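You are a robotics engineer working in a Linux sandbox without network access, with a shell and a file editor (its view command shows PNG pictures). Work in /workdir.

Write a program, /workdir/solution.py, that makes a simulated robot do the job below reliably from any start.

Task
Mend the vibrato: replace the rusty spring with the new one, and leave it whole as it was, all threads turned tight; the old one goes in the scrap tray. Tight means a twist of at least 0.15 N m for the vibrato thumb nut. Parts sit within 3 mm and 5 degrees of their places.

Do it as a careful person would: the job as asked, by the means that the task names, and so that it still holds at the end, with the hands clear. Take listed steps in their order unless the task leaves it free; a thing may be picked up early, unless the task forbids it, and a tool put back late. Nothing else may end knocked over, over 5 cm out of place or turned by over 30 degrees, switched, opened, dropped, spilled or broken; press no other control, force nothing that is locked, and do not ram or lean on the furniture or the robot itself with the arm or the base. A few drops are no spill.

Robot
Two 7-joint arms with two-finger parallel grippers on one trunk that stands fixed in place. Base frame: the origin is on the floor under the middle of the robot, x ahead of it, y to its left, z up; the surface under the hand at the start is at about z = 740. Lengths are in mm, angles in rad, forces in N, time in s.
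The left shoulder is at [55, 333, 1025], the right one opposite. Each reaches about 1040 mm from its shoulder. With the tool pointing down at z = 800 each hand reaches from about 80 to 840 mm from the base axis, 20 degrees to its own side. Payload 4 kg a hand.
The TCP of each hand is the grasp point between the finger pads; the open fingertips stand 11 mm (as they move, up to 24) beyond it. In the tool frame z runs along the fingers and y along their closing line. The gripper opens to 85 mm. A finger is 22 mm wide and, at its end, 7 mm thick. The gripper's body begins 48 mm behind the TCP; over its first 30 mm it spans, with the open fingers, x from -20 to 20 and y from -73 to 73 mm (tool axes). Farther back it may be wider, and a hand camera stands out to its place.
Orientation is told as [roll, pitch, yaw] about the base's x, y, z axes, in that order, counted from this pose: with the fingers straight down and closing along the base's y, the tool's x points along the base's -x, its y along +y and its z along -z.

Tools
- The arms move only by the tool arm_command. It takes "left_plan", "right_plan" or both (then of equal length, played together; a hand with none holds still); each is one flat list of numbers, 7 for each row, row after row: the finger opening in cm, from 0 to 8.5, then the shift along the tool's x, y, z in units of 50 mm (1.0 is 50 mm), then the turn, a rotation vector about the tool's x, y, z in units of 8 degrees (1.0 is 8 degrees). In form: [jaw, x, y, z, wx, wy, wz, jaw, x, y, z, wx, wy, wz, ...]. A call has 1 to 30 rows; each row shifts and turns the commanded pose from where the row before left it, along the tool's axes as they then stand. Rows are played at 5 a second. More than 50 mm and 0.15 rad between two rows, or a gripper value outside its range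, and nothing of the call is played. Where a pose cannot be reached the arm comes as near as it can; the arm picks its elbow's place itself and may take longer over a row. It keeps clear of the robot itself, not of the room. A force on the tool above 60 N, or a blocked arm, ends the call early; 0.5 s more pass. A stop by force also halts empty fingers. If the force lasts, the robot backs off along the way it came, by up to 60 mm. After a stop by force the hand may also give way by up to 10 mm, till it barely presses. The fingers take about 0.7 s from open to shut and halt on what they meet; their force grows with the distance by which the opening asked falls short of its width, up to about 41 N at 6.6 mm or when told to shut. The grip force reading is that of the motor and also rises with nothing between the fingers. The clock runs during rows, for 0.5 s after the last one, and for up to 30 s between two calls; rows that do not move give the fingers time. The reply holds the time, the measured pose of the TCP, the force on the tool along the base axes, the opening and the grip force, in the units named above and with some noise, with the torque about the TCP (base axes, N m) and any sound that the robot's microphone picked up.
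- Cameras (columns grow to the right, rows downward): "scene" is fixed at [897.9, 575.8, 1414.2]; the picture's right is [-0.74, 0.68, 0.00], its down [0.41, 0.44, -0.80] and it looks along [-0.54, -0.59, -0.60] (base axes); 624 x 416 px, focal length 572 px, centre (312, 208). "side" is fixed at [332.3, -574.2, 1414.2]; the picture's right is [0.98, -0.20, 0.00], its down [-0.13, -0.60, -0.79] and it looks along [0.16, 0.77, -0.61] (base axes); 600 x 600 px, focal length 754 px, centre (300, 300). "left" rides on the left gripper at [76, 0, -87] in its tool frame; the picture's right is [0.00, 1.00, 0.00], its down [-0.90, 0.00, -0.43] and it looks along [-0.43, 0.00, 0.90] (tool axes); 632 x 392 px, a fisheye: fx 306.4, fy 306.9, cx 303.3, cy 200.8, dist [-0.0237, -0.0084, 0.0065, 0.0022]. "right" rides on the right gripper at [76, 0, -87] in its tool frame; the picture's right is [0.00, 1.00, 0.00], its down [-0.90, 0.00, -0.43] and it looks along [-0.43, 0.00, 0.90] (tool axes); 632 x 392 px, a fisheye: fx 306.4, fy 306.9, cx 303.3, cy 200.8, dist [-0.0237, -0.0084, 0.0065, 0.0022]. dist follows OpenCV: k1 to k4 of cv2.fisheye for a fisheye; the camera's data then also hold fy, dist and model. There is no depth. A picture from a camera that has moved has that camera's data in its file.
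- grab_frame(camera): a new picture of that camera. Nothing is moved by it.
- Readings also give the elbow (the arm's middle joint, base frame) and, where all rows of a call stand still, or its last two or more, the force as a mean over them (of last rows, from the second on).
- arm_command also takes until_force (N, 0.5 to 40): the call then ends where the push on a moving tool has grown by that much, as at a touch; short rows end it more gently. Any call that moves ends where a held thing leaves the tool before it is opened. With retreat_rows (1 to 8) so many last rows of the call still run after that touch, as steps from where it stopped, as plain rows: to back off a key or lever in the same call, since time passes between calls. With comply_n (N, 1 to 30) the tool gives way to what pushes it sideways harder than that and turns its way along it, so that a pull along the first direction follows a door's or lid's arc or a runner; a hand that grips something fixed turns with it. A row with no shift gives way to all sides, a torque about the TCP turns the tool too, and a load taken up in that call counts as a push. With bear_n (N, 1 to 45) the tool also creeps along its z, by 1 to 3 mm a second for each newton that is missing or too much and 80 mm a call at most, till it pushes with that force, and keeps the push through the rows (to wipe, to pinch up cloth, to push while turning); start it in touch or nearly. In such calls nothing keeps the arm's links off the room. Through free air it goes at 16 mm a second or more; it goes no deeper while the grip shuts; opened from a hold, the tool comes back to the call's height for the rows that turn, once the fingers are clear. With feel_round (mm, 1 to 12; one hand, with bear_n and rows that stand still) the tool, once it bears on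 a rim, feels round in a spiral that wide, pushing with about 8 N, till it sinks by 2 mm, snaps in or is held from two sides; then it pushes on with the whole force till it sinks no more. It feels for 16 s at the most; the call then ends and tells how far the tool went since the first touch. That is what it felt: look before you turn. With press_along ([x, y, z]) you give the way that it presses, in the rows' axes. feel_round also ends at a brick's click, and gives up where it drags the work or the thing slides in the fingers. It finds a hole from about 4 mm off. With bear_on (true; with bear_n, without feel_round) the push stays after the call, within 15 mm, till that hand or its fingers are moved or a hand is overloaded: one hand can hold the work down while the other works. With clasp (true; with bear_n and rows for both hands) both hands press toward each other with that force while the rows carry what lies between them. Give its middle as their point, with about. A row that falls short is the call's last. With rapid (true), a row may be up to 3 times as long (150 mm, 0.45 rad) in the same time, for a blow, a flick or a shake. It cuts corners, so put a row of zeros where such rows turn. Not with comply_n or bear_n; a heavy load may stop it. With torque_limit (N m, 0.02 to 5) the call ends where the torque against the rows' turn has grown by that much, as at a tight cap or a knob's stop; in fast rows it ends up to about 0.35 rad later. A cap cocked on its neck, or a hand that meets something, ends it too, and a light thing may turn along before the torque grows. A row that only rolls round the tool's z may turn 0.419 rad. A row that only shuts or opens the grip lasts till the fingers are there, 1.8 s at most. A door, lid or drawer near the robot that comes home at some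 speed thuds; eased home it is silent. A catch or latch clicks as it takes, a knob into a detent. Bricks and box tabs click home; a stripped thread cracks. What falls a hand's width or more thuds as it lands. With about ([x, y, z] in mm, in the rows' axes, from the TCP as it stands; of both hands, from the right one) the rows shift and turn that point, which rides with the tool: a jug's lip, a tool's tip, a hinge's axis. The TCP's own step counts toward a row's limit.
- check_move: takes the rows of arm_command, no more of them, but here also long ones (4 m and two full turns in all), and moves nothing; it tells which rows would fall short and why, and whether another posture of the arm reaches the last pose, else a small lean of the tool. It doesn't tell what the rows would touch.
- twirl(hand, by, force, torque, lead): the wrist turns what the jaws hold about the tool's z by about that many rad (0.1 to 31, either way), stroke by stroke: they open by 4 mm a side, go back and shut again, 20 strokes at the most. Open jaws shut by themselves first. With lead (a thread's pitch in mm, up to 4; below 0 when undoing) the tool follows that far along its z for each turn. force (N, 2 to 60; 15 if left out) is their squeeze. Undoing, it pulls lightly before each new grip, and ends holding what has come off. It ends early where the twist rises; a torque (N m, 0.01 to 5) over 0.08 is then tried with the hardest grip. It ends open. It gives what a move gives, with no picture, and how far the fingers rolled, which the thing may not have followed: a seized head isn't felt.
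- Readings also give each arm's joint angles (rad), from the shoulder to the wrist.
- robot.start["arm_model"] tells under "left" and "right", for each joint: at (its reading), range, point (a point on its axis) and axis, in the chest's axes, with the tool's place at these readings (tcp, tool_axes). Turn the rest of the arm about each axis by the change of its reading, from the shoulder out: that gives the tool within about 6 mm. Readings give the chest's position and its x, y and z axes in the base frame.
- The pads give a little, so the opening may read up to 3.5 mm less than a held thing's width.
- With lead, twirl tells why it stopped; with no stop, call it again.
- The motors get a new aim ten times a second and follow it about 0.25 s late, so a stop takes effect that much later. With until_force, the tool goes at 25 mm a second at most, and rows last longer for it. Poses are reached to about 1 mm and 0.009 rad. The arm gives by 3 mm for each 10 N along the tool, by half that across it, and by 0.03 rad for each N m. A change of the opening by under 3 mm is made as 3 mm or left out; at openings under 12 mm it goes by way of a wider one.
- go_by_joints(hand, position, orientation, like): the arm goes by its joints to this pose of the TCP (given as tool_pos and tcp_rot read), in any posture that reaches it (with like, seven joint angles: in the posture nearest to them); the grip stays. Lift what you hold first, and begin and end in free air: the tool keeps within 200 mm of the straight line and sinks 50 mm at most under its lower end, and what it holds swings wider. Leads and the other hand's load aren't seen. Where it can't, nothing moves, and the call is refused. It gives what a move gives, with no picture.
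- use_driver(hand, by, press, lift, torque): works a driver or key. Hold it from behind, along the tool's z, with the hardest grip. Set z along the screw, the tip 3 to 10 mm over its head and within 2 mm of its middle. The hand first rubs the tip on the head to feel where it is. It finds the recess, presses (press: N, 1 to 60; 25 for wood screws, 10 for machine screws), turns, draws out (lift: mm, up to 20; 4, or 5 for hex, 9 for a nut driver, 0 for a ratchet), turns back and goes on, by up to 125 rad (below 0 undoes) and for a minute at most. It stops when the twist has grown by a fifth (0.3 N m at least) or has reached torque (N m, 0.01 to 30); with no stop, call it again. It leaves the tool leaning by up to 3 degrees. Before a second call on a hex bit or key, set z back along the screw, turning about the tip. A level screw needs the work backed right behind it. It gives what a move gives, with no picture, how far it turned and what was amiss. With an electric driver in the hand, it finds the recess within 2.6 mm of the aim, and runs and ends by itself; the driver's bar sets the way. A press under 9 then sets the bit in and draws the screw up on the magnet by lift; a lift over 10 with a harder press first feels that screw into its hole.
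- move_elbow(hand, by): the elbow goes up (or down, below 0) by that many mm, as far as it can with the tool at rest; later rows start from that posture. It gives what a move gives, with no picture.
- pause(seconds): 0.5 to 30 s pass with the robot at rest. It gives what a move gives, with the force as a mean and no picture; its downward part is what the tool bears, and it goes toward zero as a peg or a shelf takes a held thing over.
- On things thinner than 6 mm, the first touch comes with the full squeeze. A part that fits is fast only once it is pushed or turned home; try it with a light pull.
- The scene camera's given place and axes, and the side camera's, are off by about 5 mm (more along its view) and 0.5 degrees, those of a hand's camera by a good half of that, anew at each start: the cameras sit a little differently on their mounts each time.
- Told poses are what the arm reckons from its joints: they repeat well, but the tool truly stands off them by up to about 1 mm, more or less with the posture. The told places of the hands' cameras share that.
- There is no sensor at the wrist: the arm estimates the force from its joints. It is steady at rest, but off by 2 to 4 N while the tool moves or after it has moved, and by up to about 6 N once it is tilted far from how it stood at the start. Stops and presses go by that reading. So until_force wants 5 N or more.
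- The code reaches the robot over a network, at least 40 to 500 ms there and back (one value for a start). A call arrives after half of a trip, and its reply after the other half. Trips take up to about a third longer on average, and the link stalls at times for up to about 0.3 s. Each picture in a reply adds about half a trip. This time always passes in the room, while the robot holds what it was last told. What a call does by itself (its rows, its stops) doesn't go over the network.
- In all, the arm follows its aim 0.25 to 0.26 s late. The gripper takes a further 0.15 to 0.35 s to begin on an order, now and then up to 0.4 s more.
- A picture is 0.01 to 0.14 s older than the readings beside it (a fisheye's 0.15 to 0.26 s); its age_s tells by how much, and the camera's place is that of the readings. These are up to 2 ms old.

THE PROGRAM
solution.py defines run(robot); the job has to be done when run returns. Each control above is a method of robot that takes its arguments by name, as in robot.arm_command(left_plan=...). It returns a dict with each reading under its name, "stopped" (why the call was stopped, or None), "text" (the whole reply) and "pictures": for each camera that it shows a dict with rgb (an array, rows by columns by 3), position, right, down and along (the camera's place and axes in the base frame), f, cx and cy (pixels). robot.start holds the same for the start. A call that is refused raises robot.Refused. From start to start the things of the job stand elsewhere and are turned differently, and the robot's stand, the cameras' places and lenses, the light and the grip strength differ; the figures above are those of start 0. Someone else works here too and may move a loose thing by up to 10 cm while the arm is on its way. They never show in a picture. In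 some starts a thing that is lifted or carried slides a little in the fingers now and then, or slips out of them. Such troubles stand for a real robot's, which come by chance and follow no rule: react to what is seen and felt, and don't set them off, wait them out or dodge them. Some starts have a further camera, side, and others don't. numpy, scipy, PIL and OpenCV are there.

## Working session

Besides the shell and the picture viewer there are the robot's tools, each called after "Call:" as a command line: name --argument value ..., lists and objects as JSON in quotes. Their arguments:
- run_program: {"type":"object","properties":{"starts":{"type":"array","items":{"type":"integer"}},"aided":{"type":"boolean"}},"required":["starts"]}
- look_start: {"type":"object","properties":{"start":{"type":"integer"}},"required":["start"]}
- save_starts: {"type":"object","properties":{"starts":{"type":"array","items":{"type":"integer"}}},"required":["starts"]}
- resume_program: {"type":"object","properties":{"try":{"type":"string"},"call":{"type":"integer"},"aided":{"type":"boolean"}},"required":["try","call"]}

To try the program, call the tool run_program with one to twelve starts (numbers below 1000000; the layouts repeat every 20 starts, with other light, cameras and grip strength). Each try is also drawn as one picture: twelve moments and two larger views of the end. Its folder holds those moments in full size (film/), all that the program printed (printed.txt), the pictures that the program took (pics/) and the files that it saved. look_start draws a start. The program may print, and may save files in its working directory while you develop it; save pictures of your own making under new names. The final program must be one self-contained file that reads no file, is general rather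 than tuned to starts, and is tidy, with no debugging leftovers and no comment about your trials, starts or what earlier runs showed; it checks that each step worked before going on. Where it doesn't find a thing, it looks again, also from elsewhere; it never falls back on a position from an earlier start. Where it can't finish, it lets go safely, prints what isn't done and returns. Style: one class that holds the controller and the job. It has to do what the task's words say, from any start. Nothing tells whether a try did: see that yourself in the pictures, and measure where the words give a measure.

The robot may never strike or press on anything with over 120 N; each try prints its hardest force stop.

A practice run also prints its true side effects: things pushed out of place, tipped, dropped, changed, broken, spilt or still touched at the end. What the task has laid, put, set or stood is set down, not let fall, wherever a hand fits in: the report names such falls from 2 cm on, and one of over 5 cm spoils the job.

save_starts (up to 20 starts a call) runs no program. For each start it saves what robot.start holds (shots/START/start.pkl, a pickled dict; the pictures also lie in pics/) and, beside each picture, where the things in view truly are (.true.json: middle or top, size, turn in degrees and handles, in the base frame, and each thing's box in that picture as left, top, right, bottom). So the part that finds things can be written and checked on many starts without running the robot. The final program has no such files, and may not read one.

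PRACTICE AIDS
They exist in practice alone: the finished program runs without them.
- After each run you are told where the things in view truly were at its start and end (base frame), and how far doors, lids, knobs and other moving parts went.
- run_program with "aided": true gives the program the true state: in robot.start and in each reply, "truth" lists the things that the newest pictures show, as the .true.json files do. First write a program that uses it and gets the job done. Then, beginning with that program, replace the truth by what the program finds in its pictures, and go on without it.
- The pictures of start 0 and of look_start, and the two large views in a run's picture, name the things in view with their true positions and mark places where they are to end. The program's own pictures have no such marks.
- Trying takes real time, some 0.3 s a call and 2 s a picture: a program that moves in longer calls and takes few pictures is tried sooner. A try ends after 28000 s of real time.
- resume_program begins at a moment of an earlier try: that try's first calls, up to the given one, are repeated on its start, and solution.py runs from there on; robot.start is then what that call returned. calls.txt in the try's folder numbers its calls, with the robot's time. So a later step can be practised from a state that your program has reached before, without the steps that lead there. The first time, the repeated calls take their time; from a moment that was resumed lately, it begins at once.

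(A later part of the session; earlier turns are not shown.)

```bash
cd /workdir/dev; sed -n 1,465p sol.py
```

```text
"""Mend the vibrato: swap its rusty spring for the new one and tighten it again.

The right hand does the work and its camera does the seeing. The left hand is
a rest under the tail of the handle, which tips over once the nut is loose.

A pose is [x, y, z, yaw, pitch, roll] in the base frame (mm, rad). A hand's own
z points from the fingers to the wrist, its camera sits on its -x side. The
vibrato's own frame lies on the mat under the stud, with x toward the tail.
"""
from collections import Counter
from itertools import product
from types import SimpleNamespace

import cv2
import numpy as np
from scipy.spatial.transform import Rotation

X, Y, Z, YAW, PITCH, ROLL = range(6)
QUARTER = np.pi / 2


# ---------------------------------------------------------------- geometry

def wrap(angle, period=2 * np.pi):
    return (angle + period / 2) % period - period / 2


def ramp(value, zero, one):
    return np.clip((value - zero) / (one - zero), 0, 1)


def make_pose(position, yaw=0.0, pitch=0.0):
    return np.array([*position, yaw, pitch, 0.0], float)


def axes(pose):
    (cy, cp, cr), (sy, sp, sr) = np.cos(pose[3:]), np.sin(pose[3:])
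    return np.array([[cy * cp, cy * sp * sr - sy * cr, cy * sp * cr + sy * sr],
                     [sy * cp, sy * sp * sr + cy * cr, sy * sp * cr - cy * sr],
                     [-sp, cp * sr, cp * cr]])


def to_base(pose, points):
    return np.asarray(points, float) @ axes(pose).T + pose[:3]


def to_own(pose, points):
    return (np.asarray(points, float) - pose[:3]) @ axes(pose)


def shifted(pose, x=0.0, y=0.0, z=0.0, yaw=0.0, pitch=0.0, roll=0.0):
    """The pose moved along its own axes and turned further."""
    return np.r_[to_base(pose, (x, y, z)), pose[3:] + (yaw, pitch, roll)]


def raised(pose, by):
    return pose + (0, 0, by, 0, 0, 0)


def apart(a, b):
    return float(np.hypot(a[X] - b[X], a[Y] - b[Y]))


def slab(x, y, half_x, half_y, corner, heights):
    """Points round a rectangle with rounded corners, at each of the heights."""
    turn = (np.arange(32) + 0.5) * np.pi / 16
    ring = np.c_[np.cos(turn), np.sin(turn)]
    ring = np.sign(ring) * (half_x - corner, half_y - corner) + ring * corner + (x, y)
    return np.vstack([np.c_[ring, np.full(32, z)] for z in heights])


def cylinder(radius, height, x=0.0, y=0.0):
    return slab(x, y, radius, radius, radius, (-height / 2, height / 2))


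def arcs(z, *parts):
    """A flat ring of points through arcs, each given as x, y, radius, first and last angle in degrees."""
    return np.array([(x + radius * np.cos(turn), y + radius * np.sin(turn), z)
                     for x, y, radius, *ends in parts for turn in np.radians(np.linspace(*ends, 12))])


def outline(points, pose, eye):
    """Points along the outline of a flat ring or a convex body as the eye sees it; those just behind; just ahead."""
    if np.ptp(points[:, Z]) > 0:
        world = to_base(pose, points)
        flat = (world[:, :2] - eye[:2]) / np.maximum(eye[Z] - world[:, 2:], 1.0)
        points = points[cv2.convexHull((1000 * flat).astype(np.float32), returnPoints=False)[:, 0]]
    ring = np.vstack([points, points[0]])
    run = np.r_[0, np.cumsum(np.linalg.norm(np.diff(ring, axis=0), axis=1))]
    at = np.linspace(0, run[-1], max(48, int(run[-1] / 4)), endpoint=False)
    return [np.column_stack([np.interp(at + lead, run, c, period=run[-1]) for c in ring.T]) for lead in (0, -0.7, 0.7)]


def edge_offsets(image, pixels, normals, reach):
    """Where the image falls most steeply along each normal; whether it does at all; whether the place is in sight."""
    steps = np.arange(-reach - 1.5, reach + 1.6, 0.5)
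    grid = (pixels[:, None] + normals[:, None] * steps[:, None]).astype(np.float32)
    profile = cv2.remap(image, grid[..., 0], grid[..., 1], cv2.INTER_LINEAR, borderValue=np.nan)
    slope = np.nan_to_num(profile[:, :-4] - profile[:, 4:], nan=-1.0)
    best = (slope * (1 - 0.5 * (steps[2:-2] / (reach + 1)) ** 2))[:, 1:-1].argmax(axis=1) + 1
    before, peak, after = (slope[np.arange(len(best)), best + i] for i in (-1, 0, 1))
    between = np.clip(0.25 * (before - after) / np.minimum(before - 2 * peak + after, -1e-6), -0.5, 0.5)
    in_sight = np.isfinite(profile[:, np.abs(steps) <= 3]).all(axis=1)
    return steps[best + 2] + between, in_sight & (peak > 12), in_sight


def solid(image):
    """The feature without cracks, thin lines and small holes."""
    small, large = (cv2.getStructuringElement(cv2.MORPH_ELLIPSE, (size, size)) for size in (5, 7))
    clean = cv2.morphologyEx(cv2.morphologyEx(np.nan_to_num(image), cv2.MORPH_CLOSE, large), cv2.MORPH_OPEN, small)
    _, holes, stats, _ = cv2.connectedComponentsWithStats((clean < 50).astype(np.uint8), connectivity=4)
    clean[(holes > 0) & (stats[holes, cv2.CC_STAT_AREA] < 2000)] = 100
    return np.where(np.isnan(image), np.nan, cv2.morphologyEx(clean, cv2.MORPH_OPEN, large))


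def finger_reach(jaw):
    """How far the fingertips stand beyond the TCP at this opening."""
    return 57.15 * np.sqrt(1 - (0.656 - (85 - jaw) / 114.3) ** 2) - 33.1


def finger_points(jaw, side):
    tip, face = -finger_reach(jaw), jaw / 2
    profile = [(11, face, tip), (11, face + 7, tip), (11, face, tip + 16), (11, face + 13, tip + 16),
               (11, face, tip + 34), (11, face + 14, tip + 34), (14, face + 32, tip + 42),
               (20, min(face + 38, 73), tip + 56), (20, 70, 66), (20, 8, 45)]
    return np.array([(k * half, side * y, z) for half, y, z in profile for k in (-1, 0, 1)])


def fingertips(jaw):
    """Points on and just round the ends of the fingers."""
    return np.array([(x, side * (jaw / 2 + y), -finger_reach(jaw))
                     for x, y, side in product((-15, -5, 5, 15), (2, 11), (-1, 1))])


def hand_points(jaw):
    """Points on the fingers, the camera and the wrist."""
    body = [(-63, 15, 89), (-89, 15, 77), (-100, 15, 102), (66, 20, 77), (38, 30, 62), (-38, 30, 62), (-78, 48, 147)]
    body += [(x, 35, z) for x in (-45, 45) for z in (120, 200, 280, 350)]
    body = [(x, k * y, z) for x, y, z in body for k in (-1, 0, 1)]
    return np.vstack([finger_points(jaw, -1), finger_points(jaw, 1), body])


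# ------------------------------------------------- the things, by their size

TABLE_Z = 740.0
BOARD_HEIGHT = 13.0
STUD_TOP = 81.0
THREAD_LENGTH, THREAD_PITCH = 7.0, 1.0
TRAY_FLOOR, TRAY_RIM = 4.0, 26.0

# Convex pieces, each with the picture feature that is high inside it.
SLOTS = [slab(-65, y, 12.9, 4.8, 4.7, (36,)) for y in (-46, -26, -6)]
VIBRATO = [(slab(5, -26, 99.9, 59.9, 1, (4, 28.6)), "warm"), (slab(-12.9, -26, 75.2, 44.2, 13, (36,)), "bright"),
           *[(slot, "dark") for slot in SLOTS]]
NUT_IN_PLACE = [(slab(0, 0, 11, 11, 11, (83, 84)), "cool")]
# Boxes: x, y, half length, half width, top. Parts can lie on the first two.
VIBRATO_BOXES = [(5, -26, 100, 60, 30), (-13, -26, 75, 44, 36), (-33, -34, 10, 32, 55), (50, -28, 10, 38, 55),
                 (-34, 1, 8, 8, 76), (0, 0, 4, 4, STUD_TOP)]
REST_BOXES = [(165, 0, 40, 36, 100), (330, 0, 150, 75, 260)]
TRAY_WALLS = [(k * 52, 0, 3, 43, TRAY_RIM) for k in (-1, 1)] + [(0, k * 40, 55, 3, TRAY_RIM) for k in (-1, 1)]

NUT, HANDLE, CAP, OLD, NEW, TRAY = "thumb nut", "handle", "spring cap", "rusty spring", "new spring", "scrap tray"
# width: between the fingers; level: of its underside when on the stud; grip: where it is held, along its own x.
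THINGS = {
    NUT: SimpleNamespace(pieces=[cylinder(11, 11)], colour="pale grey", width=21.5, height=12, level=74, grip=0),
    CAP: SimpleNamespace(pieces=[cylinder(14, 5.5)], colour="dark grey", width=28, height=6, level=62, grip=0),
    OLD: SimpleNamespace(pieces=[cylinder(12, 26)], colour="rust", width=24, height=26, level=36, grip=0),
    NEW: SimpleNamespace(pieces=[cylinder(12, 26)], colour="grey", width=24, height=26, level=36, grip=0),
    HANDLE: SimpleNamespace(pieces=[slab(-21, 1, 20.5, 9, 7, (-3, 3)), cylinder(12, 6), slab(73, 0, 64, 8, 7, (-3, 3))],
                            colour="brass", width=15, height=6, level=68, grip=35),
    TRAY: SimpleNamespace(pieces=[slab(0, 0, 55, 42.5, 7, (-13, 13))], colour="red", height=26, grip=0),
}
# Where parts are best laid aside, in the vibrato's frame.
BERTHS = {HANDLE: (70, 98), NUT: (-58, 85), CAP: (-125, 20)}
HANDLE_TAIL = slab(100, 0, 22, 2, 1, (3,))
HANDLE_FACE = arcs(3, (128, 0, 9, -114, 114), (0, 0, 12, 36, 127), (-34, 2, 7.5, 92, 268), (0, 0, 12, 228, 324))

# ------------------------------------------------------------------ the robot

TOOL_AXES = np.diag([-1.0, 1.0, -1.0])
WRIST = (0, 0, 310)
NEAREST, REACH = 190.0, 722.0
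# Where each hand waits: position, yaw and the arm's joint angles.
STANDBY = {"left": ([400, 430, 1100], QUARTER, [-1.2, 0.7, -1.6, 1.6, 0.6, 1.6, 1.2]),
           "right": ([400, -200, 1100], 0.0, [-0.1, 0.25, -0.6, 1.5, 0.15, 1.5, 2.6])}
REST_PITCH = np.radians(65)
MAX_TILT = np.radians(45)
SAG = np.radians(14)
STROKE = 3 * QUARTER
TOUCH, PULL = 6.0, 5.2
TWIST = 0.25

CELL = 2.0
GRID = np.stack(np.meshgrid(np.arange(100, 900, CELL), np.arange(-600, 600, CELL)), axis=-1)


class VibratoMender:
    """InterruptedError means that a step has to be taken again, RuntimeError that the job cannot go on."""

    def __init__(self, robot):
        self.robot = robot
        self.reading = dict(robot.start)
        self.aim = {hand: self.measured(hand) for hand in ("left", "right")}
        self.jaw = {hand: min(self.reading[hand + "_grip_width"], 85.0) for hand in self.aim}
        self.shoulder = np.add(self.reading["chest position"], robot.start["arm_model"]["right"]["point"][1])
        self.mount = np.zeros(6)        # how the right camera truly sits: shift and turn in its own axes
        self.site = None                # the vibrato's pose
        self.board = None               # the work board as a box
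        self.rest = None                # the vibrato's pose that the left hand has been set for
        self.stack = [OLD, CAP, HANDLE, NUT]
        self.loose = {}                 # where things lie, or have a place kept for them
        self.held = None
        self.failures = []              # where the part that is sought was not found after all
        self.bumps = []                 # where the fingertips came down on something as they reached for it
        self.regrasps = Counter()       # how often each part was set down for a better grasp
        self.nut_axis = None            # which way the top of a lying nut points, if known
        self.nut_rise = 0.0             # how far the nut has been turned up its thread
        self.bare_mat = np.zeros(GRID.shape[:2], bool)
        self.low_ground = np.zeros(GRID.shape[:2], bool)
        self.wall_distance = np.full(GRID.shape[:2], 1000.0)

    # ------------------------------------------------------------- moving

    def measured(self, hand="right"):
        return np.array([*self.reading[hand + "_tool_pos"], *self.reading[hand + "_tcp_rot"][::-1]], float)

    def wrist_angle(self, goal):
        """The right wrist's last joint, with the elbow straight up, after turning straight to the goal's yaw."""
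        now, then = (pose[YAW] + np.pi - np.arctan2(*(to_base(pose, WRIST) - self.shoulder)[1::-1])
                     for pose in (self.aim["right"], goal))
        joint = self.reading["right_joint angles"][6]
        return joint + wrap(now - joint) + then - now

    def unwound(self, goal):
        """The same pose, with the whole turns in its yaw that keep the right wrist within its range."""
        angle = self.wrist_angle(goal)
        return goal + (0, 0, 0, wrap(angle) - angle, 0, 0)

    def stretch(self, pose):
        return np.linalg.norm(to_base(pose, WRIST) - self.shoulder)

    def reachable(self, goal):
        return self.stretch(goal) < REACH and abs(wrap(self.wrist_angle(goal))) < 2.85 - abs(goal[PITCH])

    @staticmethod
    def rows(start, goal, jaw, step, most=np.inf):
        """The rows of a plan for a straight move."""
        way = goal - start
        length = np.linalg.norm(way[:3])
        only_rolls = length < 3 and np.abs([*start[PITCH:], *goal[PITCH:]]).max() < 1e-6
        needed = max(length / step, np.linalg.norm(way[3:]) / (0.4 if only_rolls else 0.14))
        count = int(np.clip(np.ceil(needed), 1, most))
        frames = [axes(start + way * i / count) @ TOOL_AXES for i in range(count + 1)]
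        return [[jaw / 10, *(way[:3] @ a / count / 50), *(Rotation.from_matrix(a.T @ b).as_rotvec() / np.radians(8))]
                for a, b in zip(frames, frames[1:])]

    def move(self, goal=None, jaw=None, hand="right", step=45.0, wait=0, loaded=False, via=(), **options):
        """Go straight to a pose. Tells whether the hand got there without a stop."""
        start = self.aim[hand]
        goal = start if goal is None else np.array(goal, float)
        self.jaw[hand] = self.jaw[hand] if jaw is None else jaw
        path = [start, *via] + [goal] * (1 + wait)
        rows = [row for a, b in zip(path, path[1:]) for row in self.rows(a, b, self.jaw[hand], step)]
        for first in range(0, len(rows), 30):
            plan = [float(value) for row in rows[first:first + 30] for value in row]
            self.reading.update(self.robot.arm_command(**{hand + "_plan": plan}, **options))
            stopped, short = self.reading["stopped"], "out of reach" in self.reading["text"]
            if stopped or short:
                break
        here = self.measured(hand)
        here[YAW] = goal[YAW] + wrap(here[YAW] - goal[YAW])
        way, error = goal - start, here - goal
        if stopped and not short and "row's line" in stopped and np.abs(way[3:]).max() < 0.02:
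            self.aim[hand] = start + way * ((here - start)[:3] @ way[:3]) / max(way[:3] @ way[:3], 1e-9)
        elif stopped or short:
            self.aim[hand] = here
        elif loaded:
            self.aim[hand] = goal
        else:
            slack = np.array([0.6, 0.6, 0.6, 0.012, 0.012, 0.012])
            self.aim[hand] = goal + error - np.clip(error, -slack, slack)
        self.check_still_held()
        return not (stopped or short)

    def check_still_held(self):
        """Notice a part that has slipped out. Over the stud it has most likely fallen onto it."""
        if self.held and self.reading["right_grip_width"] < self.held.width - 3.5:
            name, pose = self.held.name, self.held_pose(self.measured())
            self.held = self.nut_axis = None
            if name not in self.stack and apart(pose, self.site) < 5:
                self.stack.append(name)
                self.nut_rise = THREAD_LENGTH
            elif name not in self.stack:
                self.loose[name] = pose
            self.move(jaw=self.jaw["right"] + 16, wait=5)
            raise InterruptedError(f"the {name} slipped out of the fingers")

    def lower(self, goal, step=1.5, expected=None):
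        """Sink until something is touched, and give the height of the touch, or None if the goal is reached.

        The force reading wanders, so a touch counts only where it was expected or when it is felt twice.
        """
        last = None
        for _ in range(8):
            unstopped = self.move(goal, step=step, until_force=TOUCH, loaded=True)
            height = self.measured()[Z]
            if unstopped:
                return height if height > goal[Z] + 2 else None
            if (expected is not None and height < expected + 1.2) or (last is not None and last - height < 0.8):
                break
            last, step = height, 1.0
        return height

    def route(self, start, goal, jaw):
        """The turning points of a way that clears everything: straight, or round a corner if that is much better."""
        def along(points):
            return [pose for a, b in zip(points, points[1:])
                    for pose in np.linspace(a, b, 2 + int(apart(a, b) / 6 + np.abs(b - a)[3:].sum() / 0.06))]

        body, boxes = self.right_hand_points(jaw), self.obstacles()
        corners = [(goal[X], start[Y]), (start[X], goal[Y]), (min(start[X], goal[X]) - 80, start[Y])]
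        routes = []
        for corner in [[]] + [[np.r_[place, start[Z:]]] for place in corners]:
            route = np.array([start, *corner, goal])
            route[:, Z] = 0.0
            route[:, Z] = max(self.headroom(to_base(pose, body), boxes) for pose in along(route))
            route[[0, -1], Z] = np.maximum(route[0, Z], (start[Z], goal[Z]))
            too_far = max(0.0, max(self.stretch(pose) for pose in along(route)) - REACH - 10)
            routes.append((route[:, Z].mean() + 30 * len(corner) + 20 * too_far, route))
            if routes[0][0] < max(start[Z], goal[Z]) + 30:
                break
        return min(routes, key=lambda option: option[0])[1]

    def travel(self, goal, jaw=None):
        """Bring the right hand to a pose: up, across and down. A wrist that has flipped over is righted first."""
        if self.reading["right_joint angles"][5] < 0 and not self.held:
            self.rise()
            self.stand_by("right", self.jaw["right"])
        here, goal = self.aim["right"], self.unwound(goal)
        jaw = self.jaw["right"] if jaw is None else jaw
        step = 25.0 if self.held else 45.0
        if apart(here, goal) > 3 or np.abs(goal - here)[3:].max() > 0.05:
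            first, *others = self.route(here, goal, max(jaw, self.jaw["right"]))
            if first[Z] > here[Z] + 1 and not self.move(first, step=step) and self.reading["stopped"]:
                raise InterruptedError("the right hand was held back as it rose")
            for pose in others:
                if np.abs(pose - goal).max() > 1:
                    self.move_fully(pose, jaw, step=step)
        self.move_fully(self.unwound(goal), jaw, step=step, wait=1)

    def move_fully(self, goal, jaw=None, hand="right", **options):
        if not self.move(goal, jaw, hand, **options):
            raise InterruptedError(f"the {hand} hand did not get where it was sent")

    def rise(self):
        self.move(raised(self.aim["right"], max(0, self.site[Z] + 190 - self.aim["right"][Z])))

    def stand_by(self, hand, jaw):
        """Bring an arm into a posture that leaves its joints room for the work."""
        position, yaw, posture = STANDBY[hand]
        for shift in ((0, 0, 0), (-50, 0, 60), (40, 0, 80)):
            place = np.add(position, shift).tolist()
            self.move(make_pose(place, self.aim[hand][YAW]), jaw, hand)
            try:
                self.reading.update(self.robot.go_by_joints(hand=hand, position=place, orientation=[0, 0, yaw],
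                                                            like=posture))
            except self.robot.Refused:
                continue
            self.aim[hand] = self.measured(hand)
            return

    # ------------------------------------------------------ what stands where

    def on_stud(self, name):
        return raised(self.site, THINGS[name].level + THINGS[name].height / 2)

    def where(self, name):
        return self.on_stud(name) if name in self.stack else self.loose.get(name)

    def held_pose(self, hand):
        return shifted(hand, *self.held.offset, yaw=self.held.yaw, pitch=self.held.pitch)

    def right_hand_points(self, jaw):
        points = hand_points(jaw)
        if self.held:
            points = np.vstack([points, to_base(self.held_pose(np.zeros(6)), self.body(self.held.name))])
        return points

    @staticmethod
    def body(name):
        points = np.vstack(THINGS[name].pieces)[::2]
        spine = [(x, y, -3) for x in range(-20, 125, 8) for y in (-8, 8)] if name == HANDLE else [(0, 0, 0)]
        return np.vstack([points, spine])

    @staticmethod
    def boxes(pose, sizes):
        """Rows of x, y, yaw, half length, half width and top in the base frame."""
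        return [(*to_base(pose, (x, y, 0))[:2], pose[YAW], a, b, pose[Z] + top) for x, y, a, b, top in sizes]

    @staticmethod
    def distances(points, boxes):
        """Level distance from each point to each box, below zero inside it."""
        x, y, yaw, a, b, _ = np.transpose(boxes)
        dx, dy = points[:, :1] - x, points[:, 1:2] - y
        along = np.abs(dx * np.cos(yaw) + dy * np.sin(yaw)) - a
        across = np.abs(dy * np.cos(yaw) - dx * np.sin(yaw)) - b
        return np.hypot(np.maximum(along, 0), np.maximum(across, 0)) + np.minimum(np.maximum(along, across), 0)

    def floors(self, with_things=True):
        floors = [(0, 0, 0, 1e4, 1e4, self.site[Z] - BOARD_HEIGHT), self.board]
        if with_things:
            floors += self.boxes(self.site, VIBRATO_BOXES[:2])
            if TRAY in self.loose:
                floors += self.boxes(raised(self.loose[TRAY], -TRAY_RIM / 2), [(0, 0, 52, 40, TRAY_FLOOR)])
        return np.array(floors)

    def support(self, position, with_things=True):
        """The height of what a thing with its middle here rests on; so near an edge it can only be on top."""
        floors = self.floors(with_things)
        return floors[self.distances(position[None], floors)[0] < 6, 5].max()

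    def obstacles(self, but=None, margin=0.0):
        boxes = [*self.floors(), *self.boxes(self.site, VIBRATO_BOXES[2:])]
        if self.rest is not None:
            boxes += self.boxes(self.rest, REST_BOXES)
        for name in {*self.stack, *self.loose} - {but}:
            pose = self.where(name)
            if name == TRAY:
                boxes += self.boxes(raised(pose, -TRAY_RIM / 2), TRAY_WALLS)
            else:
                boxes += self.boxes_round(name, pose, margin if name in self.loose else 0)
        return np.array(boxes)

    def boxes_round(self, name, pose, margin=0.0):
        level, sizes = make_pose(pose[:3], pose[YAW]), []
        for piece in THINGS[name].pieces:
            points = to_own(level, to_base(pose, piece))
            low, high = points.min(axis=0), points.max(axis=0)
            sizes.append((*(low + high)[:2] / 2, *((high - low)[:2] / 2 + margin), high[Z]))
        return self.boxes(level, sizes)

    def distance_map(self, boxes):
        return self.distances(GRID.reshape(-1, 2), boxes).min(axis=1).reshape(GRID.shape[:2])

    @staticmethod
    def cells(points):
        index = np.round((points[:, :2] - GRID[0, 0]) / CELL).astype(int)
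        return tuple(np.clip(index[:, ::-1], 0, np.subtract(GRID.shape[:2], 1)).T)

    def gap(self, points, boxes):
        """Least level distance from the points to whatever stands higher than they do."""
        to_boxes = np.where(points[:, 2:] < boxes[:, 5], self.distances(points, boxes), np.inf)
        height = points[:, Z] - self.site[Z] + BOARD_HEIGHT
        to_leaflet = np.where(height < 275, self.wall_distance[self.cells(points)] + height / 3, np.inf)
        return min(to_boxes.min(), to_leaflet.min())

    def headroom(self, points, boxes):
        """How far the points have to be raised to pass over all that is known, and over any loose thing."""
        tops = np.where(self.distances(points, boxes) < 4, boxes[:, 5], self.site[Z] + 30).max(axis=1)
        leaflet = self.site[Z] - BOARD_HEIGHT + np.minimum(3 * (4 - self.wall_distance[self.cells(points)]), 275)
        return (np.maximum(tops, leaflet) + 6 - points[:, Z]).max()

    # ------------------------------------------------------------- seeing

    @staticmethod
```

```bash
cd /workdir/dev; sed -n 826,1443p sol.py | head -330
```

```text
        return pose if score > 0.4 else None

    def look_at(self, spot, yaw, height, beyond=30):
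        """Bring the camera over a spot, and so the hand beyond it, as far as the arm reaches, and take a picture."""
        for back, turn in product((0, 30, 60, 100, 150), (0, QUARTER, -QUARTER, np.pi)):
            hand = shifted(make_pose((*spot[:2], self.site[Z] + height), yaw + turn), beyond)
            toward = self.shoulder[:2] - hand[:2]
            hand[:2] += back * toward / np.linalg.norm(toward)
            if self.reachable(hand) and self.gap(to_base(hand, hand_points(60)), self.obstacles()) > 8:
                self.travel(hand, None if self.held else 60)
                break
        return self.look()

    def failures_at(self, pose):
        return sum(apart(pose, place) < 8 for place in self.failures)

    def find(self, name):
        """Look for a loose thing: where it was seen last, from several sides, and then all over the table."""
        last = self.loose.get(name, self.site)
        yaw = last[YAW] if name == HANDLE else self.aim["right"][YAW]
        middle = shifted(last, THINGS[name].grip)
        close = 185 if name == TRAY else 125
        lookouts = [(middle, yaw, close), (middle, yaw + QUARTER, 190), (middle, yaw - QUARTER, 190)]
        lookouts += [(shifted(self.site, x, y), self.site[YAW] + turn, 200) for turn in (0, QUARTER, -QUARTER)
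                     for x, y in ((-150, 60), (-150, -140), (30, -140), (60, 90), (-330, 0))]
        checked = []
        for count, (spot, yaw, height) in enumerate(lookouts):
            if name == HANDLE and count == 1:
                pose = self.handle_on_vibrato()
                if pose is not None:
                    self.loose[name] = pose
                    return pose
            for closer in range(3):
                view = self.look_at(spot, yaw, height, 60 if height == close and name not in (HANDLE, TRAY) else 30)
                found = [(share - 0.3 * self.failures_at(pose), pose) for pose, share in self.detect(name, view)
                         if sum(apart(pose, other) < 10 for _, other in checked) < 2]
                if not found:
                    break
                score, pose = max(found, key=lambda fit: fit[0] - apart(fit[1], spot) / 600)
                middle = shifted(pose, THINGS[name].grip)
                if closer > 0 or height == close and apart(middle, spot) < 25:
                    score *= apart(middle, view.eye) < 0.8 * (view.eye[Z] - pose[Z])
                    checked.append((score, self.which_side_up(pose, view) if name == NUT else pose))
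                    if score > 0.6:
                        self.loose[name] = checked[-1][1]
                        return self.loose[name]
                spot, yaw, height = middle, (pose[YAW] if name == HANDLE else yaw + QUARTER * (height == close)), close
        if not any(score > 0 for score, _ in checked):
            raise RuntimeError(f"the {name} is nowhere to be seen")
        self.loose[name] = max(checked, key=lambda fit: fit[0])[1]
        return self.loose[name]

    def which_side_up(self, pose, view):
        """A standing nut that shows its hole is upside down."""
        if pose[PITCH] == 0:
            rings = [self.project(view, to_base(pose, slab(0, 0, r, r, r, (6,)))) for r in (1.5, 7)]
            hole, face = np.median(cv2.remap(view.light, *cv2.split(np.float32(rings)), cv2.INTER_NEAREST), axis=1)
            if hole < 0.7 * face:
                return make_pose(pose[:3], pose[YAW], np.pi)
        return pose

    def lies_face_down(self, pose, view):
        """The handle's nose bends to one side, so its outline tells which face is up."""
        upright, mirrored = (self.fit_resting(HANDLE, [(face, HANDLE)], pose, view)[1]
                             for face in (HANDLE_FACE, HANDLE_FACE[::-1] * (1, -1, 1)))
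        return mirrored > upright + 0.06

    # ------------------------------------------------- picking and placing

    @staticmethod
    def grasp_pose(name, pose, yaw, tilt, room):
        """The hand's pose for a grasp whose lowest finger corner stays within this much under the part's middle."""
        sine, cosine = abs(np.sin(tilt)), np.cos(tilt)
        depth = np.clip((room - 11 * sine) / cosine, min(1, room), 4)
        aside = max(0.0, 11 - (room - depth * cosine) / sine) * np.sign(tilt) if sine > 0.05 else 0.0
        at = make_pose(to_base(pose, (THINGS[name].grip, 0, 0)), yaw, tilt)
        return shifted(at, -aside, 0, finger_reach(THINGS[name].width) - depth)

    def ways_to_hold(self, name, pose):
        """Yaws of the hand that suit the part as it lies, each with the part's pitch and yaw as the hand sees them."""
        if name == HANDLE:
            return [(pose[YAW] + turn, pose[PITCH], turn) for turn in (0.0, np.pi)]
        if abs(np.sin(pose[PITCH])) < 0.1:
            return [(self.site[YAW] + k * np.pi / 12, pose[PITCH], 0.0) for k in range(24)]
        ways = [(pose[YAW] + turn, wrap(pose[PITCH] * np.cos(turn), np.pi), 0.0) for turn in (0, np.pi)]
        ways = [(yaw, abs(pitch) if abs(pitch) > 1.2 else pitch, 0.0) for yaw, pitch, _ in ways]
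        if name == NUT and self.nut_axis is not None:
            ways = [(yaw, pitch * np.sign(self.nut_axis[:2] @ (np.cos(yaw), np.sin(yaw))), 0.0)
                    for yaw, pitch, _ in ways]
        return ways + [(pose[YAW] + turn, pose[PITCH], -turn) for turn in (QUARTER, -QUARTER)]

    def plan_grasp(self, name, pose):
        """The grasp with room for the fingers that leaves the part most nearly upright in the hand, or None."""
        thing, boxes = THINGS[name], self.obstacles(but=name)
        middle, upright = to_base(pose, (thing.grip, 0, 0)), abs(np.sin(pose[PITCH])) < 0.5
        half = thing.height / 2 if upright and name != HANDLE else thing.width / 2
        room = max(min(middle[Z] - self.support(middle), half) - 1, 2.0)
        depths = {room, 2.0} if name == HANDLE else {room, 1.0, min(room, 3 - thing.height / 4)}
        shifts = product((0, 15, 30, -12, 60, 90, -68), (0,)) if name == HANDLE else product((0,), (0, 4, -4))
        plans = []
        for (yaw, pitch, turn), (along, aside) in product(self.ways_to_hold(name, pose), shifts):
            width = thing.height if abs(np.sin(turn)) > 0.5 else thing.width + abs(along) / 45
            tilts = {0.0} if turn else {0.0, np.clip(pitch, -0.4, MAX_TILT), 0.4}
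            for tilt, depth, spare in product(tilts, depths, (14, 8)):
                hand = shifted(self.grasp_pose(name, shifted(pose, along), yaw, tilt, depth), aside)
                if not self.reachable(hand) or not (upright or depth > 0):
                    continue
                gap = min(self.gap(to_base(raised(hand, lift), hand_points(width + spare)), boxes) for lift in (0, 20))
                lean = 0.0 if name == OLD and not tilt else abs(wrap(pitch - tilt)) + abs(turn)
                cost = (12 * lean + 4 * (lean > 0.05) - min(gap, 6) + (room - depth) / 4 + (14 - spare) / 3
                        + 6 * bool(along or aside) + abs(along) / 10
                        + 0.6 * abs(self.unwound(hand)[YAW] - self.aim["right"][YAW])
                        + self.doubt(to_base(hand, fingertips(width + spare))))
                if gap > 1:
                    plans.append(SimpleNamespace(cost=cost, hand=hand, jaw=width + spare, width=width,
                                                 yaw=turn, pitch=wrap(pitch - tilt)))
        for plan in sorted(plans, key=lambda plan: plan.cost)[:12]:
            if plan.hand[PITCH] == 0 or self.arm_can_reach(plan.hand):
                return plan
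        return None

    def doubt(self, tips):
        """How much speaks against putting the fingertips here: things seen on the mat, and earlier bumps."""
        nearness = [np.linalg.norm(tips[:, None] - bump, axis=-1).min(axis=1).mean() for bump in self.bumps]
        return 12 * np.mean(~self.bare_mat[self.cells(tips)]) + 12 * ramp(np.array(nearness), 12, 0).sum()

    def arm_can_reach(self, goal):
        start, goal = self.aim["right"], self.unwound(goal)
        over = make_pose((*goal[:2], max(start[Z], goal[Z] + 80)), goal[YAW], goal[PITCH])
        jaw = self.jaw["right"]
        rows = self.rows(start, over, jaw, 45, most=25) + self.rows(over, goal, jaw, 45, most=5)
        reply = self.robot.check_move(right_plan=[float(value) for row in rows for value in row])
        return "short" not in reply["text"]

    def close_on(self, name, pose, width=None, yaw=0.0, pitch=0.0):
        """Shut the fingers on a part that is believed to have this pose. Tells whether they found it."""
        width = THINGS[name].width if width is None else width
        self.move(jaw=width - 8, loaded=True)
        if abs(self.reading["right_grip_width"] - width) > 2.5:
            self.move(jaw=width + 16, loaded=True)
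            return False
        offset = to_own(self.measured(), pose[:3]) * (1, 0, 1)
        self.held = SimpleNamespace(name=name, width=width, offset=offset, yaw=yaw, pitch=pitch,
                                    face_down=False, to_be_parked=False)
        self.loose.pop(name, None)
        return True

    def let_go(self):
        name, pose = self.held.name, self.held_pose(self.measured())
        jaw, self.held = self.held.width + 13, None
        self.move(jaw=jaw, loaded=True, wait=1)
        return name, pose

    def pick_up(self, name):
        """One try at a loose part: find it, look again from close by, grasp it and lift it. Gives its old pose."""
        pose = self.find(name)
        plan = self.plan_grasp(name, pose)
        if plan is None and HANDLE not in self.stack:
            self.left_hand_away()
            plan = self.plan_grasp(name, pose)
        if plan is None:
            self.failures.append(pose)
            raise InterruptedError(f"there is no room to grasp the {name}")
        self.travel(raised(plan.hand, THINGS[name].height / 2 + 22), plan.jaw)
        view = self.look()
        near, share = self.fit_resting(name, self.model(name, view), pose, view)
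        if share < 0.45 or apart(near, pose) > 5:
            self.failures.append(pose)
            if self.failures_at(pose) < 2:
                raise InterruptedError(f"the {name} is not where it was a moment ago")
            near = pose
        hand = self.unwound(plan.hand)
        hand[:2] = to_base(near, to_own(pose, hand[:3]))[:2]
        hand[YAW] += wrap(near[YAW] - pose[YAW])
        self.move_fully(raised(hand, THINGS[name].height / 2 + 10))
        touch = self.lower(hand, step=2.5, expected=hand[Z] + 0.5)
        blocked = touch is not None and touch > hand[Z] + 3
        if blocked:
            self.bumps.append(to_base(hand, fingertips(plan.jaw)))
        if blocked or not self.close_on(name, near, plan.width, plan.yaw, plan.pitch):
            self.move(raised(self.aim["right"], 40))
            self.failures.append(pose)
            raise InterruptedError(f"the fingers missed the {name}")
        self.failures, self.bumps = [], []
        self.held.face_down = name == HANDLE and self.lies_face_down(near, view)
        self.bare_mat |= (self.distance_map(self.boxes_round(name, near)) < 6) & (self.distance_map([self.board]) < -6)
        self.move_fully(raised(self.aim["right"], 12), step=6)
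        return near

    def fetch(self, name):
        """Take a loose part so that it sits upright in the hand, standing it up or turning it over if need be."""
        for _ in range(6):
            on_the_ground = self.pick_up(name)[Z] < self.site[Z] + THINGS[name].width
            by_the_middle = name != HANDLE or abs(self.held.offset[X] + THINGS[name].grip) < 8
            if name == OLD or (on_the_ground and by_the_middle and abs(self.held.pitch) < 0.12 and not self.held.yaw):
                if not self.held.face_down:
                    return
                self.turn_over()
            self.park()
        raise RuntimeError(f"the {name} would not come upright")

    def free_spot(self, margin):
        """A pose of the hand at which its part rests on bare mat, as nearly upright as the wrist allows."""
        held, here = self.held, self.aim["right"]
        goal = 0.0 if abs(held.pitch) < 1.2 else np.copysign(QUARTER, held.pitch)
        tilt = 0.0 if abs(held.pitch) < 0.12 or held.yaw else np.clip(goal - held.pitch, -MAX_TILT, MAX_TILT)
        part = to_base(make_pose(held.offset, held.yaw, held.pitch), self.body(held.name))
        fingers, boxes = hand_points(held.width + 14), self.obstacles(margin=margin)
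        room = CELL * cv2.distanceTransform(self.bare_mat.astype(np.uint8), cv2.DIST_L2, 5)
        roomy = room[::4, ::4] > 22
        spots, berth = GRID[::4, ::4][roomy], shifted(self.site, *BERTHS[held.name]) if held.name in BERTHS else here
        costs = np.linalg.norm(spots - berth[:2], axis=1) - 3 * np.minimum(room[::4, ::4][roomy], 40)
        options = []
        for yaw in self.site[YAW] + QUARTER * np.arange(4):
            level = make_pose((0, 0, 0), yaw, tilt)
            lowest = min(to_base(level, part)[:, Z].min(), to_base(level, fingers)[:, Z].min())
            shift = to_base(level, held.offset + (THINGS[held.name].grip * np.cos(held.yaw), 0, 0))
            spin = abs(self.unwound(make_pose(here[:3], yaw, tilt))[YAW] - here[YAW]) / 4
            spin += 2 * abs(wrap(yaw + held.yaw - self.site[YAW])) if held.name == HANDLE else 0
            options += [(cost + 40 * spin, make_pose((*(spot - shift[:2]), self.site[Z] - lowest), yaw, tilt))
                        for spot, cost in zip(spots, costs)]
        asked = 0
        for _, hand in sorted(options, key=lambda option: option[0]):
            if room[self.cells(to_base(hand, part))].min() < 10 or not self.reachable(raised(hand, 90)):
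                continue
            if self.gap(to_base(raised(hand, 1.5), np.vstack([fingers, part])), boxes) < 7:
                continue
            asked += 1
            if not tilt or (asked % 15 == 1 and self.arm_can_reach(hand)):
                return hand
        return None

    def set_down(self, hand):
        """Lower the held part until it touches, near this pose of the hand, and let go."""
        self.travel(raised(hand, 20 if self.held.name == HANDLE else 12))
        hand = self.unwound(hand)
        touch = self.lower(raised(hand, -18), step=2, expected=hand[Z] + 0.5)
        if touch is None or touch > hand[Z] + (16 if self.held.name == HANDLE else 9):
            self.held.offset -= (0, 0, self.measured()[Z] - hand[Z]) @ axes(hand)
            self.move(raised(hand, 40))
            self.bare_mat[np.linalg.norm(GRID - hand[:2], axis=-1) < 30] = False
            raise InterruptedError(f"the {self.held.name} has slid in the fingers, or something is in its way")
        name, pose = self.let_go()
        self.loose[name] = pose
        self.nut_axis = axes(pose)[:, 2] if name == NUT and abs(pose[PITCH]) > 1.2 else None
        self.move_fully(raised(self.aim["right"], 35))

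    def park(self):
        self.held.to_be_parked = True
        for margin in (22, 8):
            hand = self.free_spot(margin)
            if hand is not None:
                return self.set_down(hand)
        raise RuntimeError(f"there is no free place for the {self.held.name}")

    def scrap(self):
        """Set the rusty spring down in the middle of the tray."""
        tray = self.loose[TRAY]
        lowest = to_base(self.held_pose(np.zeros(6)), self.body(OLD))[:, Z].min()
        floor = raised(tray, TRAY_FLOOR - TRAY_RIM / 2)
        hands = []
        for turn in QUARTER * np.arange(4):
            hand = shifted(shifted(floor, yaw=turn), *-self.held.offset[:2], -lowest)
            gap = self.gap(to_base(raised(hand, 1), hand_points(38)), self.obstacles())
            if self.reachable(raised(hand, 40)):
                hands.append((min(gap, 8) - abs(self.unwound(hand)[YAW] - self.aim["right"][YAW]), hand))
        if not hands:
            raise RuntimeError("the tray is out of reach")
        hand = max(hands, key=lambda option: option[0])[1]
        self.travel(raised(hand, TRAY_RIM + 5))
        view = self.look()
        near, share = self.fit_resting(TRAY, self.model(TRAY, view), tray, view)
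        if (share < 0.45 or apart(near, tray) > 6) and apart(self.find(TRAY), tray) > 6:
            raise InterruptedError("the tray is not where it was")
        self.set_down(hand)
        self.check_scrapped()

    def check_scrapped(self):
        tray, spring = self.find(TRAY), None
        view = self.look()
        for pose, _ in self.detect(OLD, view):
            if (np.abs(to_own(tray, pose[:3]))[:2] < (45, 33)).all():
                spring = self.loose[OLD] = pose
        if spring is None and (np.abs(to_own(tray, self.find(OLD)[:3]))[:2] > (45, 33)).any():
            raise InterruptedError("the rusty spring is not in the tray")

    # ------------------------------------------------------- the left hand

    def left_hand_away(self):
        if self.rest is not None:
            self.move(raised(self.aim["left"], -8), hand="left")
            self.move(self.aim["left"] + np.r_[axes(self.rest) @ (45, 0, 0), 0, 0, 0], hand="left")
            self.move(self.aim["left"] + np.r_[axes(self.rest) @ (70, 0, 120), 0, 0, 0], hand="left")
            self.rest = None

    def set_rest(self):
        """Bring the shut left fingers just under the tail of the handle; while they bear it, they slide along."""
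        rest = shifted(shifted(self.site, 137, 0, THINGS[HANDLE].level - 1.5, pitch=REST_PITCH), 11, 0, 10)
        rest[YAW] = self.aim["left"][YAW] + wrap(rest[YAW] - self.aim["left"][YAW])
        clamped = NUT in self.stack and self.nut_rise == 0
        if clamped or HANDLE not in self.stack:
            self.left_hand_away()
            for back, up in ((70, 110), (40, -10), (0, -10)):
                self.move_fully(rest + np.r_[axes(self.site) @ (back, 0, up), 0, 0, 0], 0, hand="left")
        self.rest = self.site.copy()
        self.move(rest, hand="left", step=2.5, wait=1)

    def roll_left_hand(self, jaw, back, angle):
        """Set the left fingers, draw the hand back along them, and roll it about them."""
        rows = [(0, 0)] * 5 + [(-back / 4 / 50, 0)] * 4 + [(0, np.degrees(angle) / 12 / 8)] * 12
        plan = [float(value) for z, turn in rows for value in (jaw / 10, 0, 0, z, 0, 0, turn)]
        self.reading.update(self.robot.arm_command(left_plan=plan))
        self.aim["left"], self.jaw["left"] = self.measured("left"), jaw

    def turn_over(self):
        """Turn the held handle onto its other face: the left hand takes it by the tail and rolls half a turn."""
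        self.held.to_be_parked = True
        self.left_hand_away()
        away, rolled = self.aim["left"], 0.0
        left = shifted(raised(away, 40), z=-100)
        handle = shifted(shifted(left, pitch=-QUARTER), -112)
        self.travel(shifted(handle, *-self.held.offset))
        hand = self.aim["right"]
        try:
            self.move_fully(raised(away, 40), 40, "left")
            self.move_fully(left, hand="left", step=10, wait=1, until_force=15)
            self.move(jaw=8, hand="left", loaded=True)
            if self.reading["left_grip_width"] < 12:
                raise InterruptedError("the left hand missed the handle")
            self.loose[HANDLE] = self.let_go()[1]
```

```bash
cd /workdir/dev; sed -n 1156,1443p sol.py
```

```text
            self.move_fully(shifted(hand, z=30))
            rolled = np.copysign(np.pi, self.reading["left_joint angles"][6])
            self.roll_left_hand(8, 0, rolled)
            for deeper in (7, 16):
                self.move(shifted(hand, z=-deeper), step=5, until_force=10)
                if self.close_on(HANDLE, handle):
                    return
            raise InterruptedError("the handle was lost in turning it over")
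        finally:
            self.roll_left_hand(40, 70, -rolled)
            self.move(away, 0, "left")

    # ------------------------------------------------------ work at the stud

    def hand_for(self, name, yaw=None, sag=0.0):
        """The hand's pose when it grasps a part on the stud."""
        thing, part = THINGS[name], shifted(self.on_stud(name), pitch=sag)
        hand = shifted(part, thing.grip, 0, finger_reach(thing.width) - min(thing.height / 2 - 1, 4))
        hand[YAW] = hand[YAW] if yaw is None else yaw
        return self.unwound(hand)

    def stroke_yaw(self, sense):
        """The yaw over the stud from which the wrist can make a whole stroke in this sense."""
        hand = make_pose(self.site[:3], self.aim["right"][YAW])
        return hand[YAW] - sense * STROKE / 2 - self.wrist_angle(hand)

    def hover_over_stud(self, hand_pose, jaw=None):
        """Hover over the pose that hand_pose() gives until the vibrato is seen to stand still."""
        for _ in range(5):
            hand = hand_pose()
            lowest = to_base(hand, self.right_hand_points(self.jaw["right"] if jaw is None else jaw))[:, Z].min()
            self.travel(raised(hand, self.site[Z] + STUD_TOP + 14 - lowest), jaw)
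            if self.check_vibrato():
                return self.unwound(hand_pose())
        raise RuntimeError("the vibrato does not stand still")

    def take_off(self, name):
        """Lift the topmost part off the stud. The handle may have sagged onto the roller."""
        for sag in (0.0, SAG) if name == HANDLE else (0.0,):
            hand = self.hover_over_stud(lambda: self.hand_for(name, sag=sag), THINGS[name].width + 14)
            touch = self.lower(hand, step=4, expected=hand[Z] + 0.5)
            if (touch is None or touch < hand[Z] + 3) and self.close_on(name, self.on_stud(name)):
                self.stack.remove(name)
                return self.lift_off_stud(hand)
        self.not_on_stud(name)

    def not_on_stud(self, name):
        self.move(raised(self.aim["right"], 50))
        self.loose[name] = self.on_stud(name)
        self.stack.remove(name)
        raise InterruptedError(f"the {name} is not on the stud")

    def lift_off_stud(self, hand):
        self.move_fully(raised(hand, STUD_TOP + 7 - THINGS[self.held.name].level), step=4)

    def nut_is_free(self, hand):
        """Pull lightly: a nut that is still on its thread holds the hand back."""
        before = self.measured()[Z]
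        for lift in (2.5, 6.0):
            self.move(raised(hand, lift), wait=2, loaded=True)
            lags = self.measured()[Z] < min(before + 0.85 * lift - 0.2, hand[Z] + lift - 0.8)
            if lags or self.reading["right_wrist_force"][Z] < -PULL:
                self.move(hand, loaded=True)
                return False
        return True

    def turn_nut(self, hand, sense):
        """One stroke with the nut in the fingers, following its thread. Gives the hand's new pose."""
        end = hand + (0, 0, sense * THREAD_PITCH * STROKE / (2 * np.pi), sense * STROKE, 0, 0)
        self.nut_rise = np.clip(self.nut_rise + end[Z] - hand[Z], 0, THREAD_LENGTH)
        self.move_fully(end, loaded=True)
        return end

    def close_on_nut(self, hand):
        return self.close_on(NUT, raised(hand, 4 - finger_reach(THINGS[NUT].width)))

    def unscrew(self):
        """Turn the nut up stroke by stroke; near the end of its thread, try after each whether it lifts off."""
        hand = self.hover_over_stud(lambda: self.hand_for(NUT, self.stroke_yaw(1)), THINGS[NUT].width + 14)
        hand = raised(hand, self.nut_rise)
        self.lower(hand, step=4, expected=hand[Z] + 0.5)
        if not self.close_on_nut(hand):
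            self.not_on_stud(NUT)
        for _ in range(18):
            hand = self.turn_nut(hand, 1)
            if self.nut_rise > THREAD_LENGTH - 2 and self.nut_is_free(hand):
                self.stack.remove(NUT)
                return
            self.let_go()
            hand = shifted(hand, yaw=-STROKE)
            self.move_fully(hand)
            if not self.close_on_nut(hand):
                raise InterruptedError("the nut is not between the fingers")
        raise RuntimeError("the nut does not come off")

    def check_grasp(self):
        """Look at the part in the fingers; set it down again if it has slid or sits off the middle.

        Reflections can shift its outline, so each new grasp of the same part is judged more leniently.
        """
        name, view = self.held.name, self.look()
        pose = self.held_pose(self.measured())
        seen, share = self.fit_resting(name, self.model(name, view), pose, view, (10, 6, 3, 3), (X,))
        slide = to_own(pose, seen[:3])[X]
        off_middle = self.held.offset[X] + THINGS[name].grip + slide
        has_slid = share > 0.5 and max(abs(slide), abs(off_middle) - 0.5) > 1.5 + 0.6 * self.regrasps[name]
        if has_slid or self.held.to_be_parked:
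            self.regrasps[name] += bool(has_slid)
            self.park()
            raise InterruptedError(f"the {name} did not sit well in the fingers")

    def seat_pose(self, yaw):
        """The hand's pose when the part that it holds is home on the stud."""
        home = self.on_stud(self.held.name)
        home[YAW] = yaw
        return shifted(home, *-self.held.offset)

    def feel_way_home(self, home):
        """Lower the held part to its seat. Where it stands on an edge, slide it round in a spiral until it sinks."""
        turns = np.sqrt(np.arange(1, 97) * 4 * np.pi)
        spiral = (0.11 * turns * (np.cos(turns), np.sin(turns))).T
        hand = home.copy()
        for _ in range(4):
            level = self.lower(raised(hand, -5), expected=home[Z])
            if level is None or level < home[Z] + 1.8:
                return level is not None
            for stretch in np.split(spiral, 16):
                path = [make_pose((*(hand[:2] + step), level - 1.5), home[YAW]) for step in stretch]
                self.move(path[-1], via=path[:-1], loaded=True)
                if self.measured()[Z] < level - 0.8:
                    break
            else:
                return False
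            hand[:2] = self.measured()[:2]
        return False

    def put_on(self):
        """Slip the held part over the stud and let go of it once it is home."""
        self.check_grasp()
        name = self.held.name
        home = self.hover_over_stud(lambda: self.seat_pose(self.site[YAW]))
        self.move_fully(raised(home, STUD_TOP - THINGS[name].level + 3), step=4)
        seated = self.feel_way_home(home)
        hand = make_pose((*self.aim["right"][:2], home[Z]), home[YAW])
        if not seated:
            self.lift_off_stud(hand)
            self.park()
            raise InterruptedError(f"the {name} would not go home")
        self.stack.append(self.let_go()[0])
        self.move_fully(raised(hand, STUD_TOP - THINGS[name].level + 11))

    def screw_on(self):
        """Set the nut on the stud and turn it until it has taken the thread."""
        self.check_grasp()
        for aside in (0, 0, 1.2, -1.2):
            hand = shifted(self.hover_over_stud(lambda: self.seat_pose(self.stroke_yaw(-1))), aside, 0, THREAD_LENGTH)
            self.move_fully(raised(hand, 5), step=4)
            touch = self.lower(raised(hand, -6), step=1.0, expected=hand[Z] - 1)
            if touch is None:
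                break
            hand[Z] = touch - 1
            self.stack.append(NUT)
            self.nut_rise = THREAD_LENGTH
            hand = self.turn_nut(hand, -1)
            if not self.nut_is_free(hand):
                self.let_go()
                self.move(raised(hand, 30))
                return
            self.move(hand, loaded=True)
            self.turn_nut(hand, 1)
            self.stack.remove(NUT)
        self.move_fully(raised(self.aim["right"], 12))
        self.park()
        raise InterruptedError("the nut would not take the thread")

    def twirl_nut(self):
        """Turn the nut down by about one turn. Tells whether the twist is reached and the nut turns no further."""
        self.reading.update(self.robot.twirl(hand="right", by=7.0, force=20, lead=THREAD_PITCH, torque=TWIST))
        self.aim["right"], self.jaw["right"] = self.measured(), self.reading["right_grip_width"]
        rolled = abs(self.reading["fingers rolled"])
        self.nut_rise = max(0.0, self.nut_rise - THREAD_PITCH * rolled / (2 * np.pi))
        return "torque asked for" in (self.reading["stopped"] or "") and rolled < 0.15

    def tighten(self):
        """Twirl the nut tight. The hand drifts as it twirls, so it is set on the nut anew for each turn."""
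        seat = self.hover_over_stud(lambda: self.hand_for(NUT, self.stroke_yaw(-1)), THINGS[NUT].width + 12)
        tight = False
        for _ in range(14):
            hand = make_pose(raised(seat, self.nut_rise + 0.5)[:3], self.aim["right"][YAW])
            touch = self.lower(hand, step=4)
            if touch is not None and touch > hand[Z] + 3:
                break
            tight = self.twirl_nut()
            if tight or self.jaw["right"] < THINGS[NUT].width:
                break
        self.move_fully(make_pose(raised(self.aim["right"], 30)[:3], self.aim["right"][YAW]))
        if not tight:
            raise InterruptedError("the nut did not come tight")

    def all_is_home(self):
        """See whether the tail of the handle is in line, and feel whether the nut is all the way down."""
        self.hover_over_stud(lambda: self.hand_for(NUT, self.site[YAW] - QUARTER))
        view = self.look()
        self.model(HANDLE, view)
        tail = view.features[HANDLE][self.covered(view, [to_base(self.on_stud(HANDLE), HANDLE_TAIL)])]
        self.nut_rise = max(0.0, self.measure_nut_top() - self.on_stud(NUT)[Z] - THINGS[NUT].height / 2)
        return self.nut_rise < 2 and (tail > 50).sum() >= (tail < 50).sum() / 2

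    # ------------------------------------------------------------- the job

    def get_hold_of(self, name):
        if self.held and name in self.stack:
            self.let_go()
        if self.held:
            return
        if name not in self.stack:
            self.fetch(name)
        elif name == NUT:
            self.unscrew()
        else:
            self.take_off(name)

    def bring(self, name, deliver):
        self.get_hold_of(name)
        deliver()

    def insist(self, step, *arguments):
        """Take a step, and take it again whenever something comes between."""
        for _ in range(14):
            try:
                return step(*arguments)
            except InterruptedError as trouble:
                print(f"Trying again: {trouble}.")
        raise RuntimeError("too many tries went wrong")

    def prepare(self):
        self.take_stock()
        self.hover_over_stud(lambda: self.hand_for(NUT), 36)

    def inspect(self):
        """Check the mended vibrato. If the handle is not home, take it off and put it on once more."""
        if self.all_is_home():
            return
        print("The handle is not home, so it is put on anew.")
        for name, deliver in ((NUT, self.park), (HANDLE, self.park), (HANDLE, self.put_on), (NUT, self.screw_on)):
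            self.insist(self.bring, name, deliver)
        self.insist(self.tighten)
        if not self.insist(self.all_is_home):
            raise RuntimeError("the handle still is not home")

    def withdraw(self):
        """Put down whatever is still held and take both hands clear."""
        try:
            if self.held and self.held.name not in self.stack:
                self.insist(lambda: self.held and self.park())
        except RuntimeError as trouble:
            print(f"Could not lay the part aside: {trouble}.")
        if self.held:
            self.let_go()
        if self.site is not None:
            self.rise()
            self.left_hand_away()

    def run(self):
        steps = [("find the vibrato", self.find_vibrato),
                 ("take stock and support the handle", self.prepare),
                 ("take off the thumb nut", self.bring, NUT, self.park),
                 ("take off the handle", self.bring, HANDLE, self.park),
                 ("take off the spring cap", self.bring, CAP, self.park),
                 ("put the rusty spring in the scrap tray", self.bring, OLD, self.scrap),
                 ("put on the new spring", self.bring, NEW, self.put_on),
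                 ("put the spring cap back", self.bring, CAP, self.put_on),
                 ("put the handle back", self.bring, HANDLE, self.put_on),
                 ("screw the thumb nut on", self.bring, NUT, self.screw_on),
                 ("tighten the thumb nut", self.tighten),
                 ("leave the handle and the nut home", self.inspect)]
        try:
            while steps:
                self.insist(*steps[0][1:])
                steps.pop(0)
            print("The vibrato is mended.")
        except (RuntimeError, self.robot.Refused) as trouble:
            print(f"Stopped: {trouble}. Not done: {'; '.join(step[0] for step in steps)}.")
        self.withdraw()


def run(robot):
    VibratoMender(robot).run()
```

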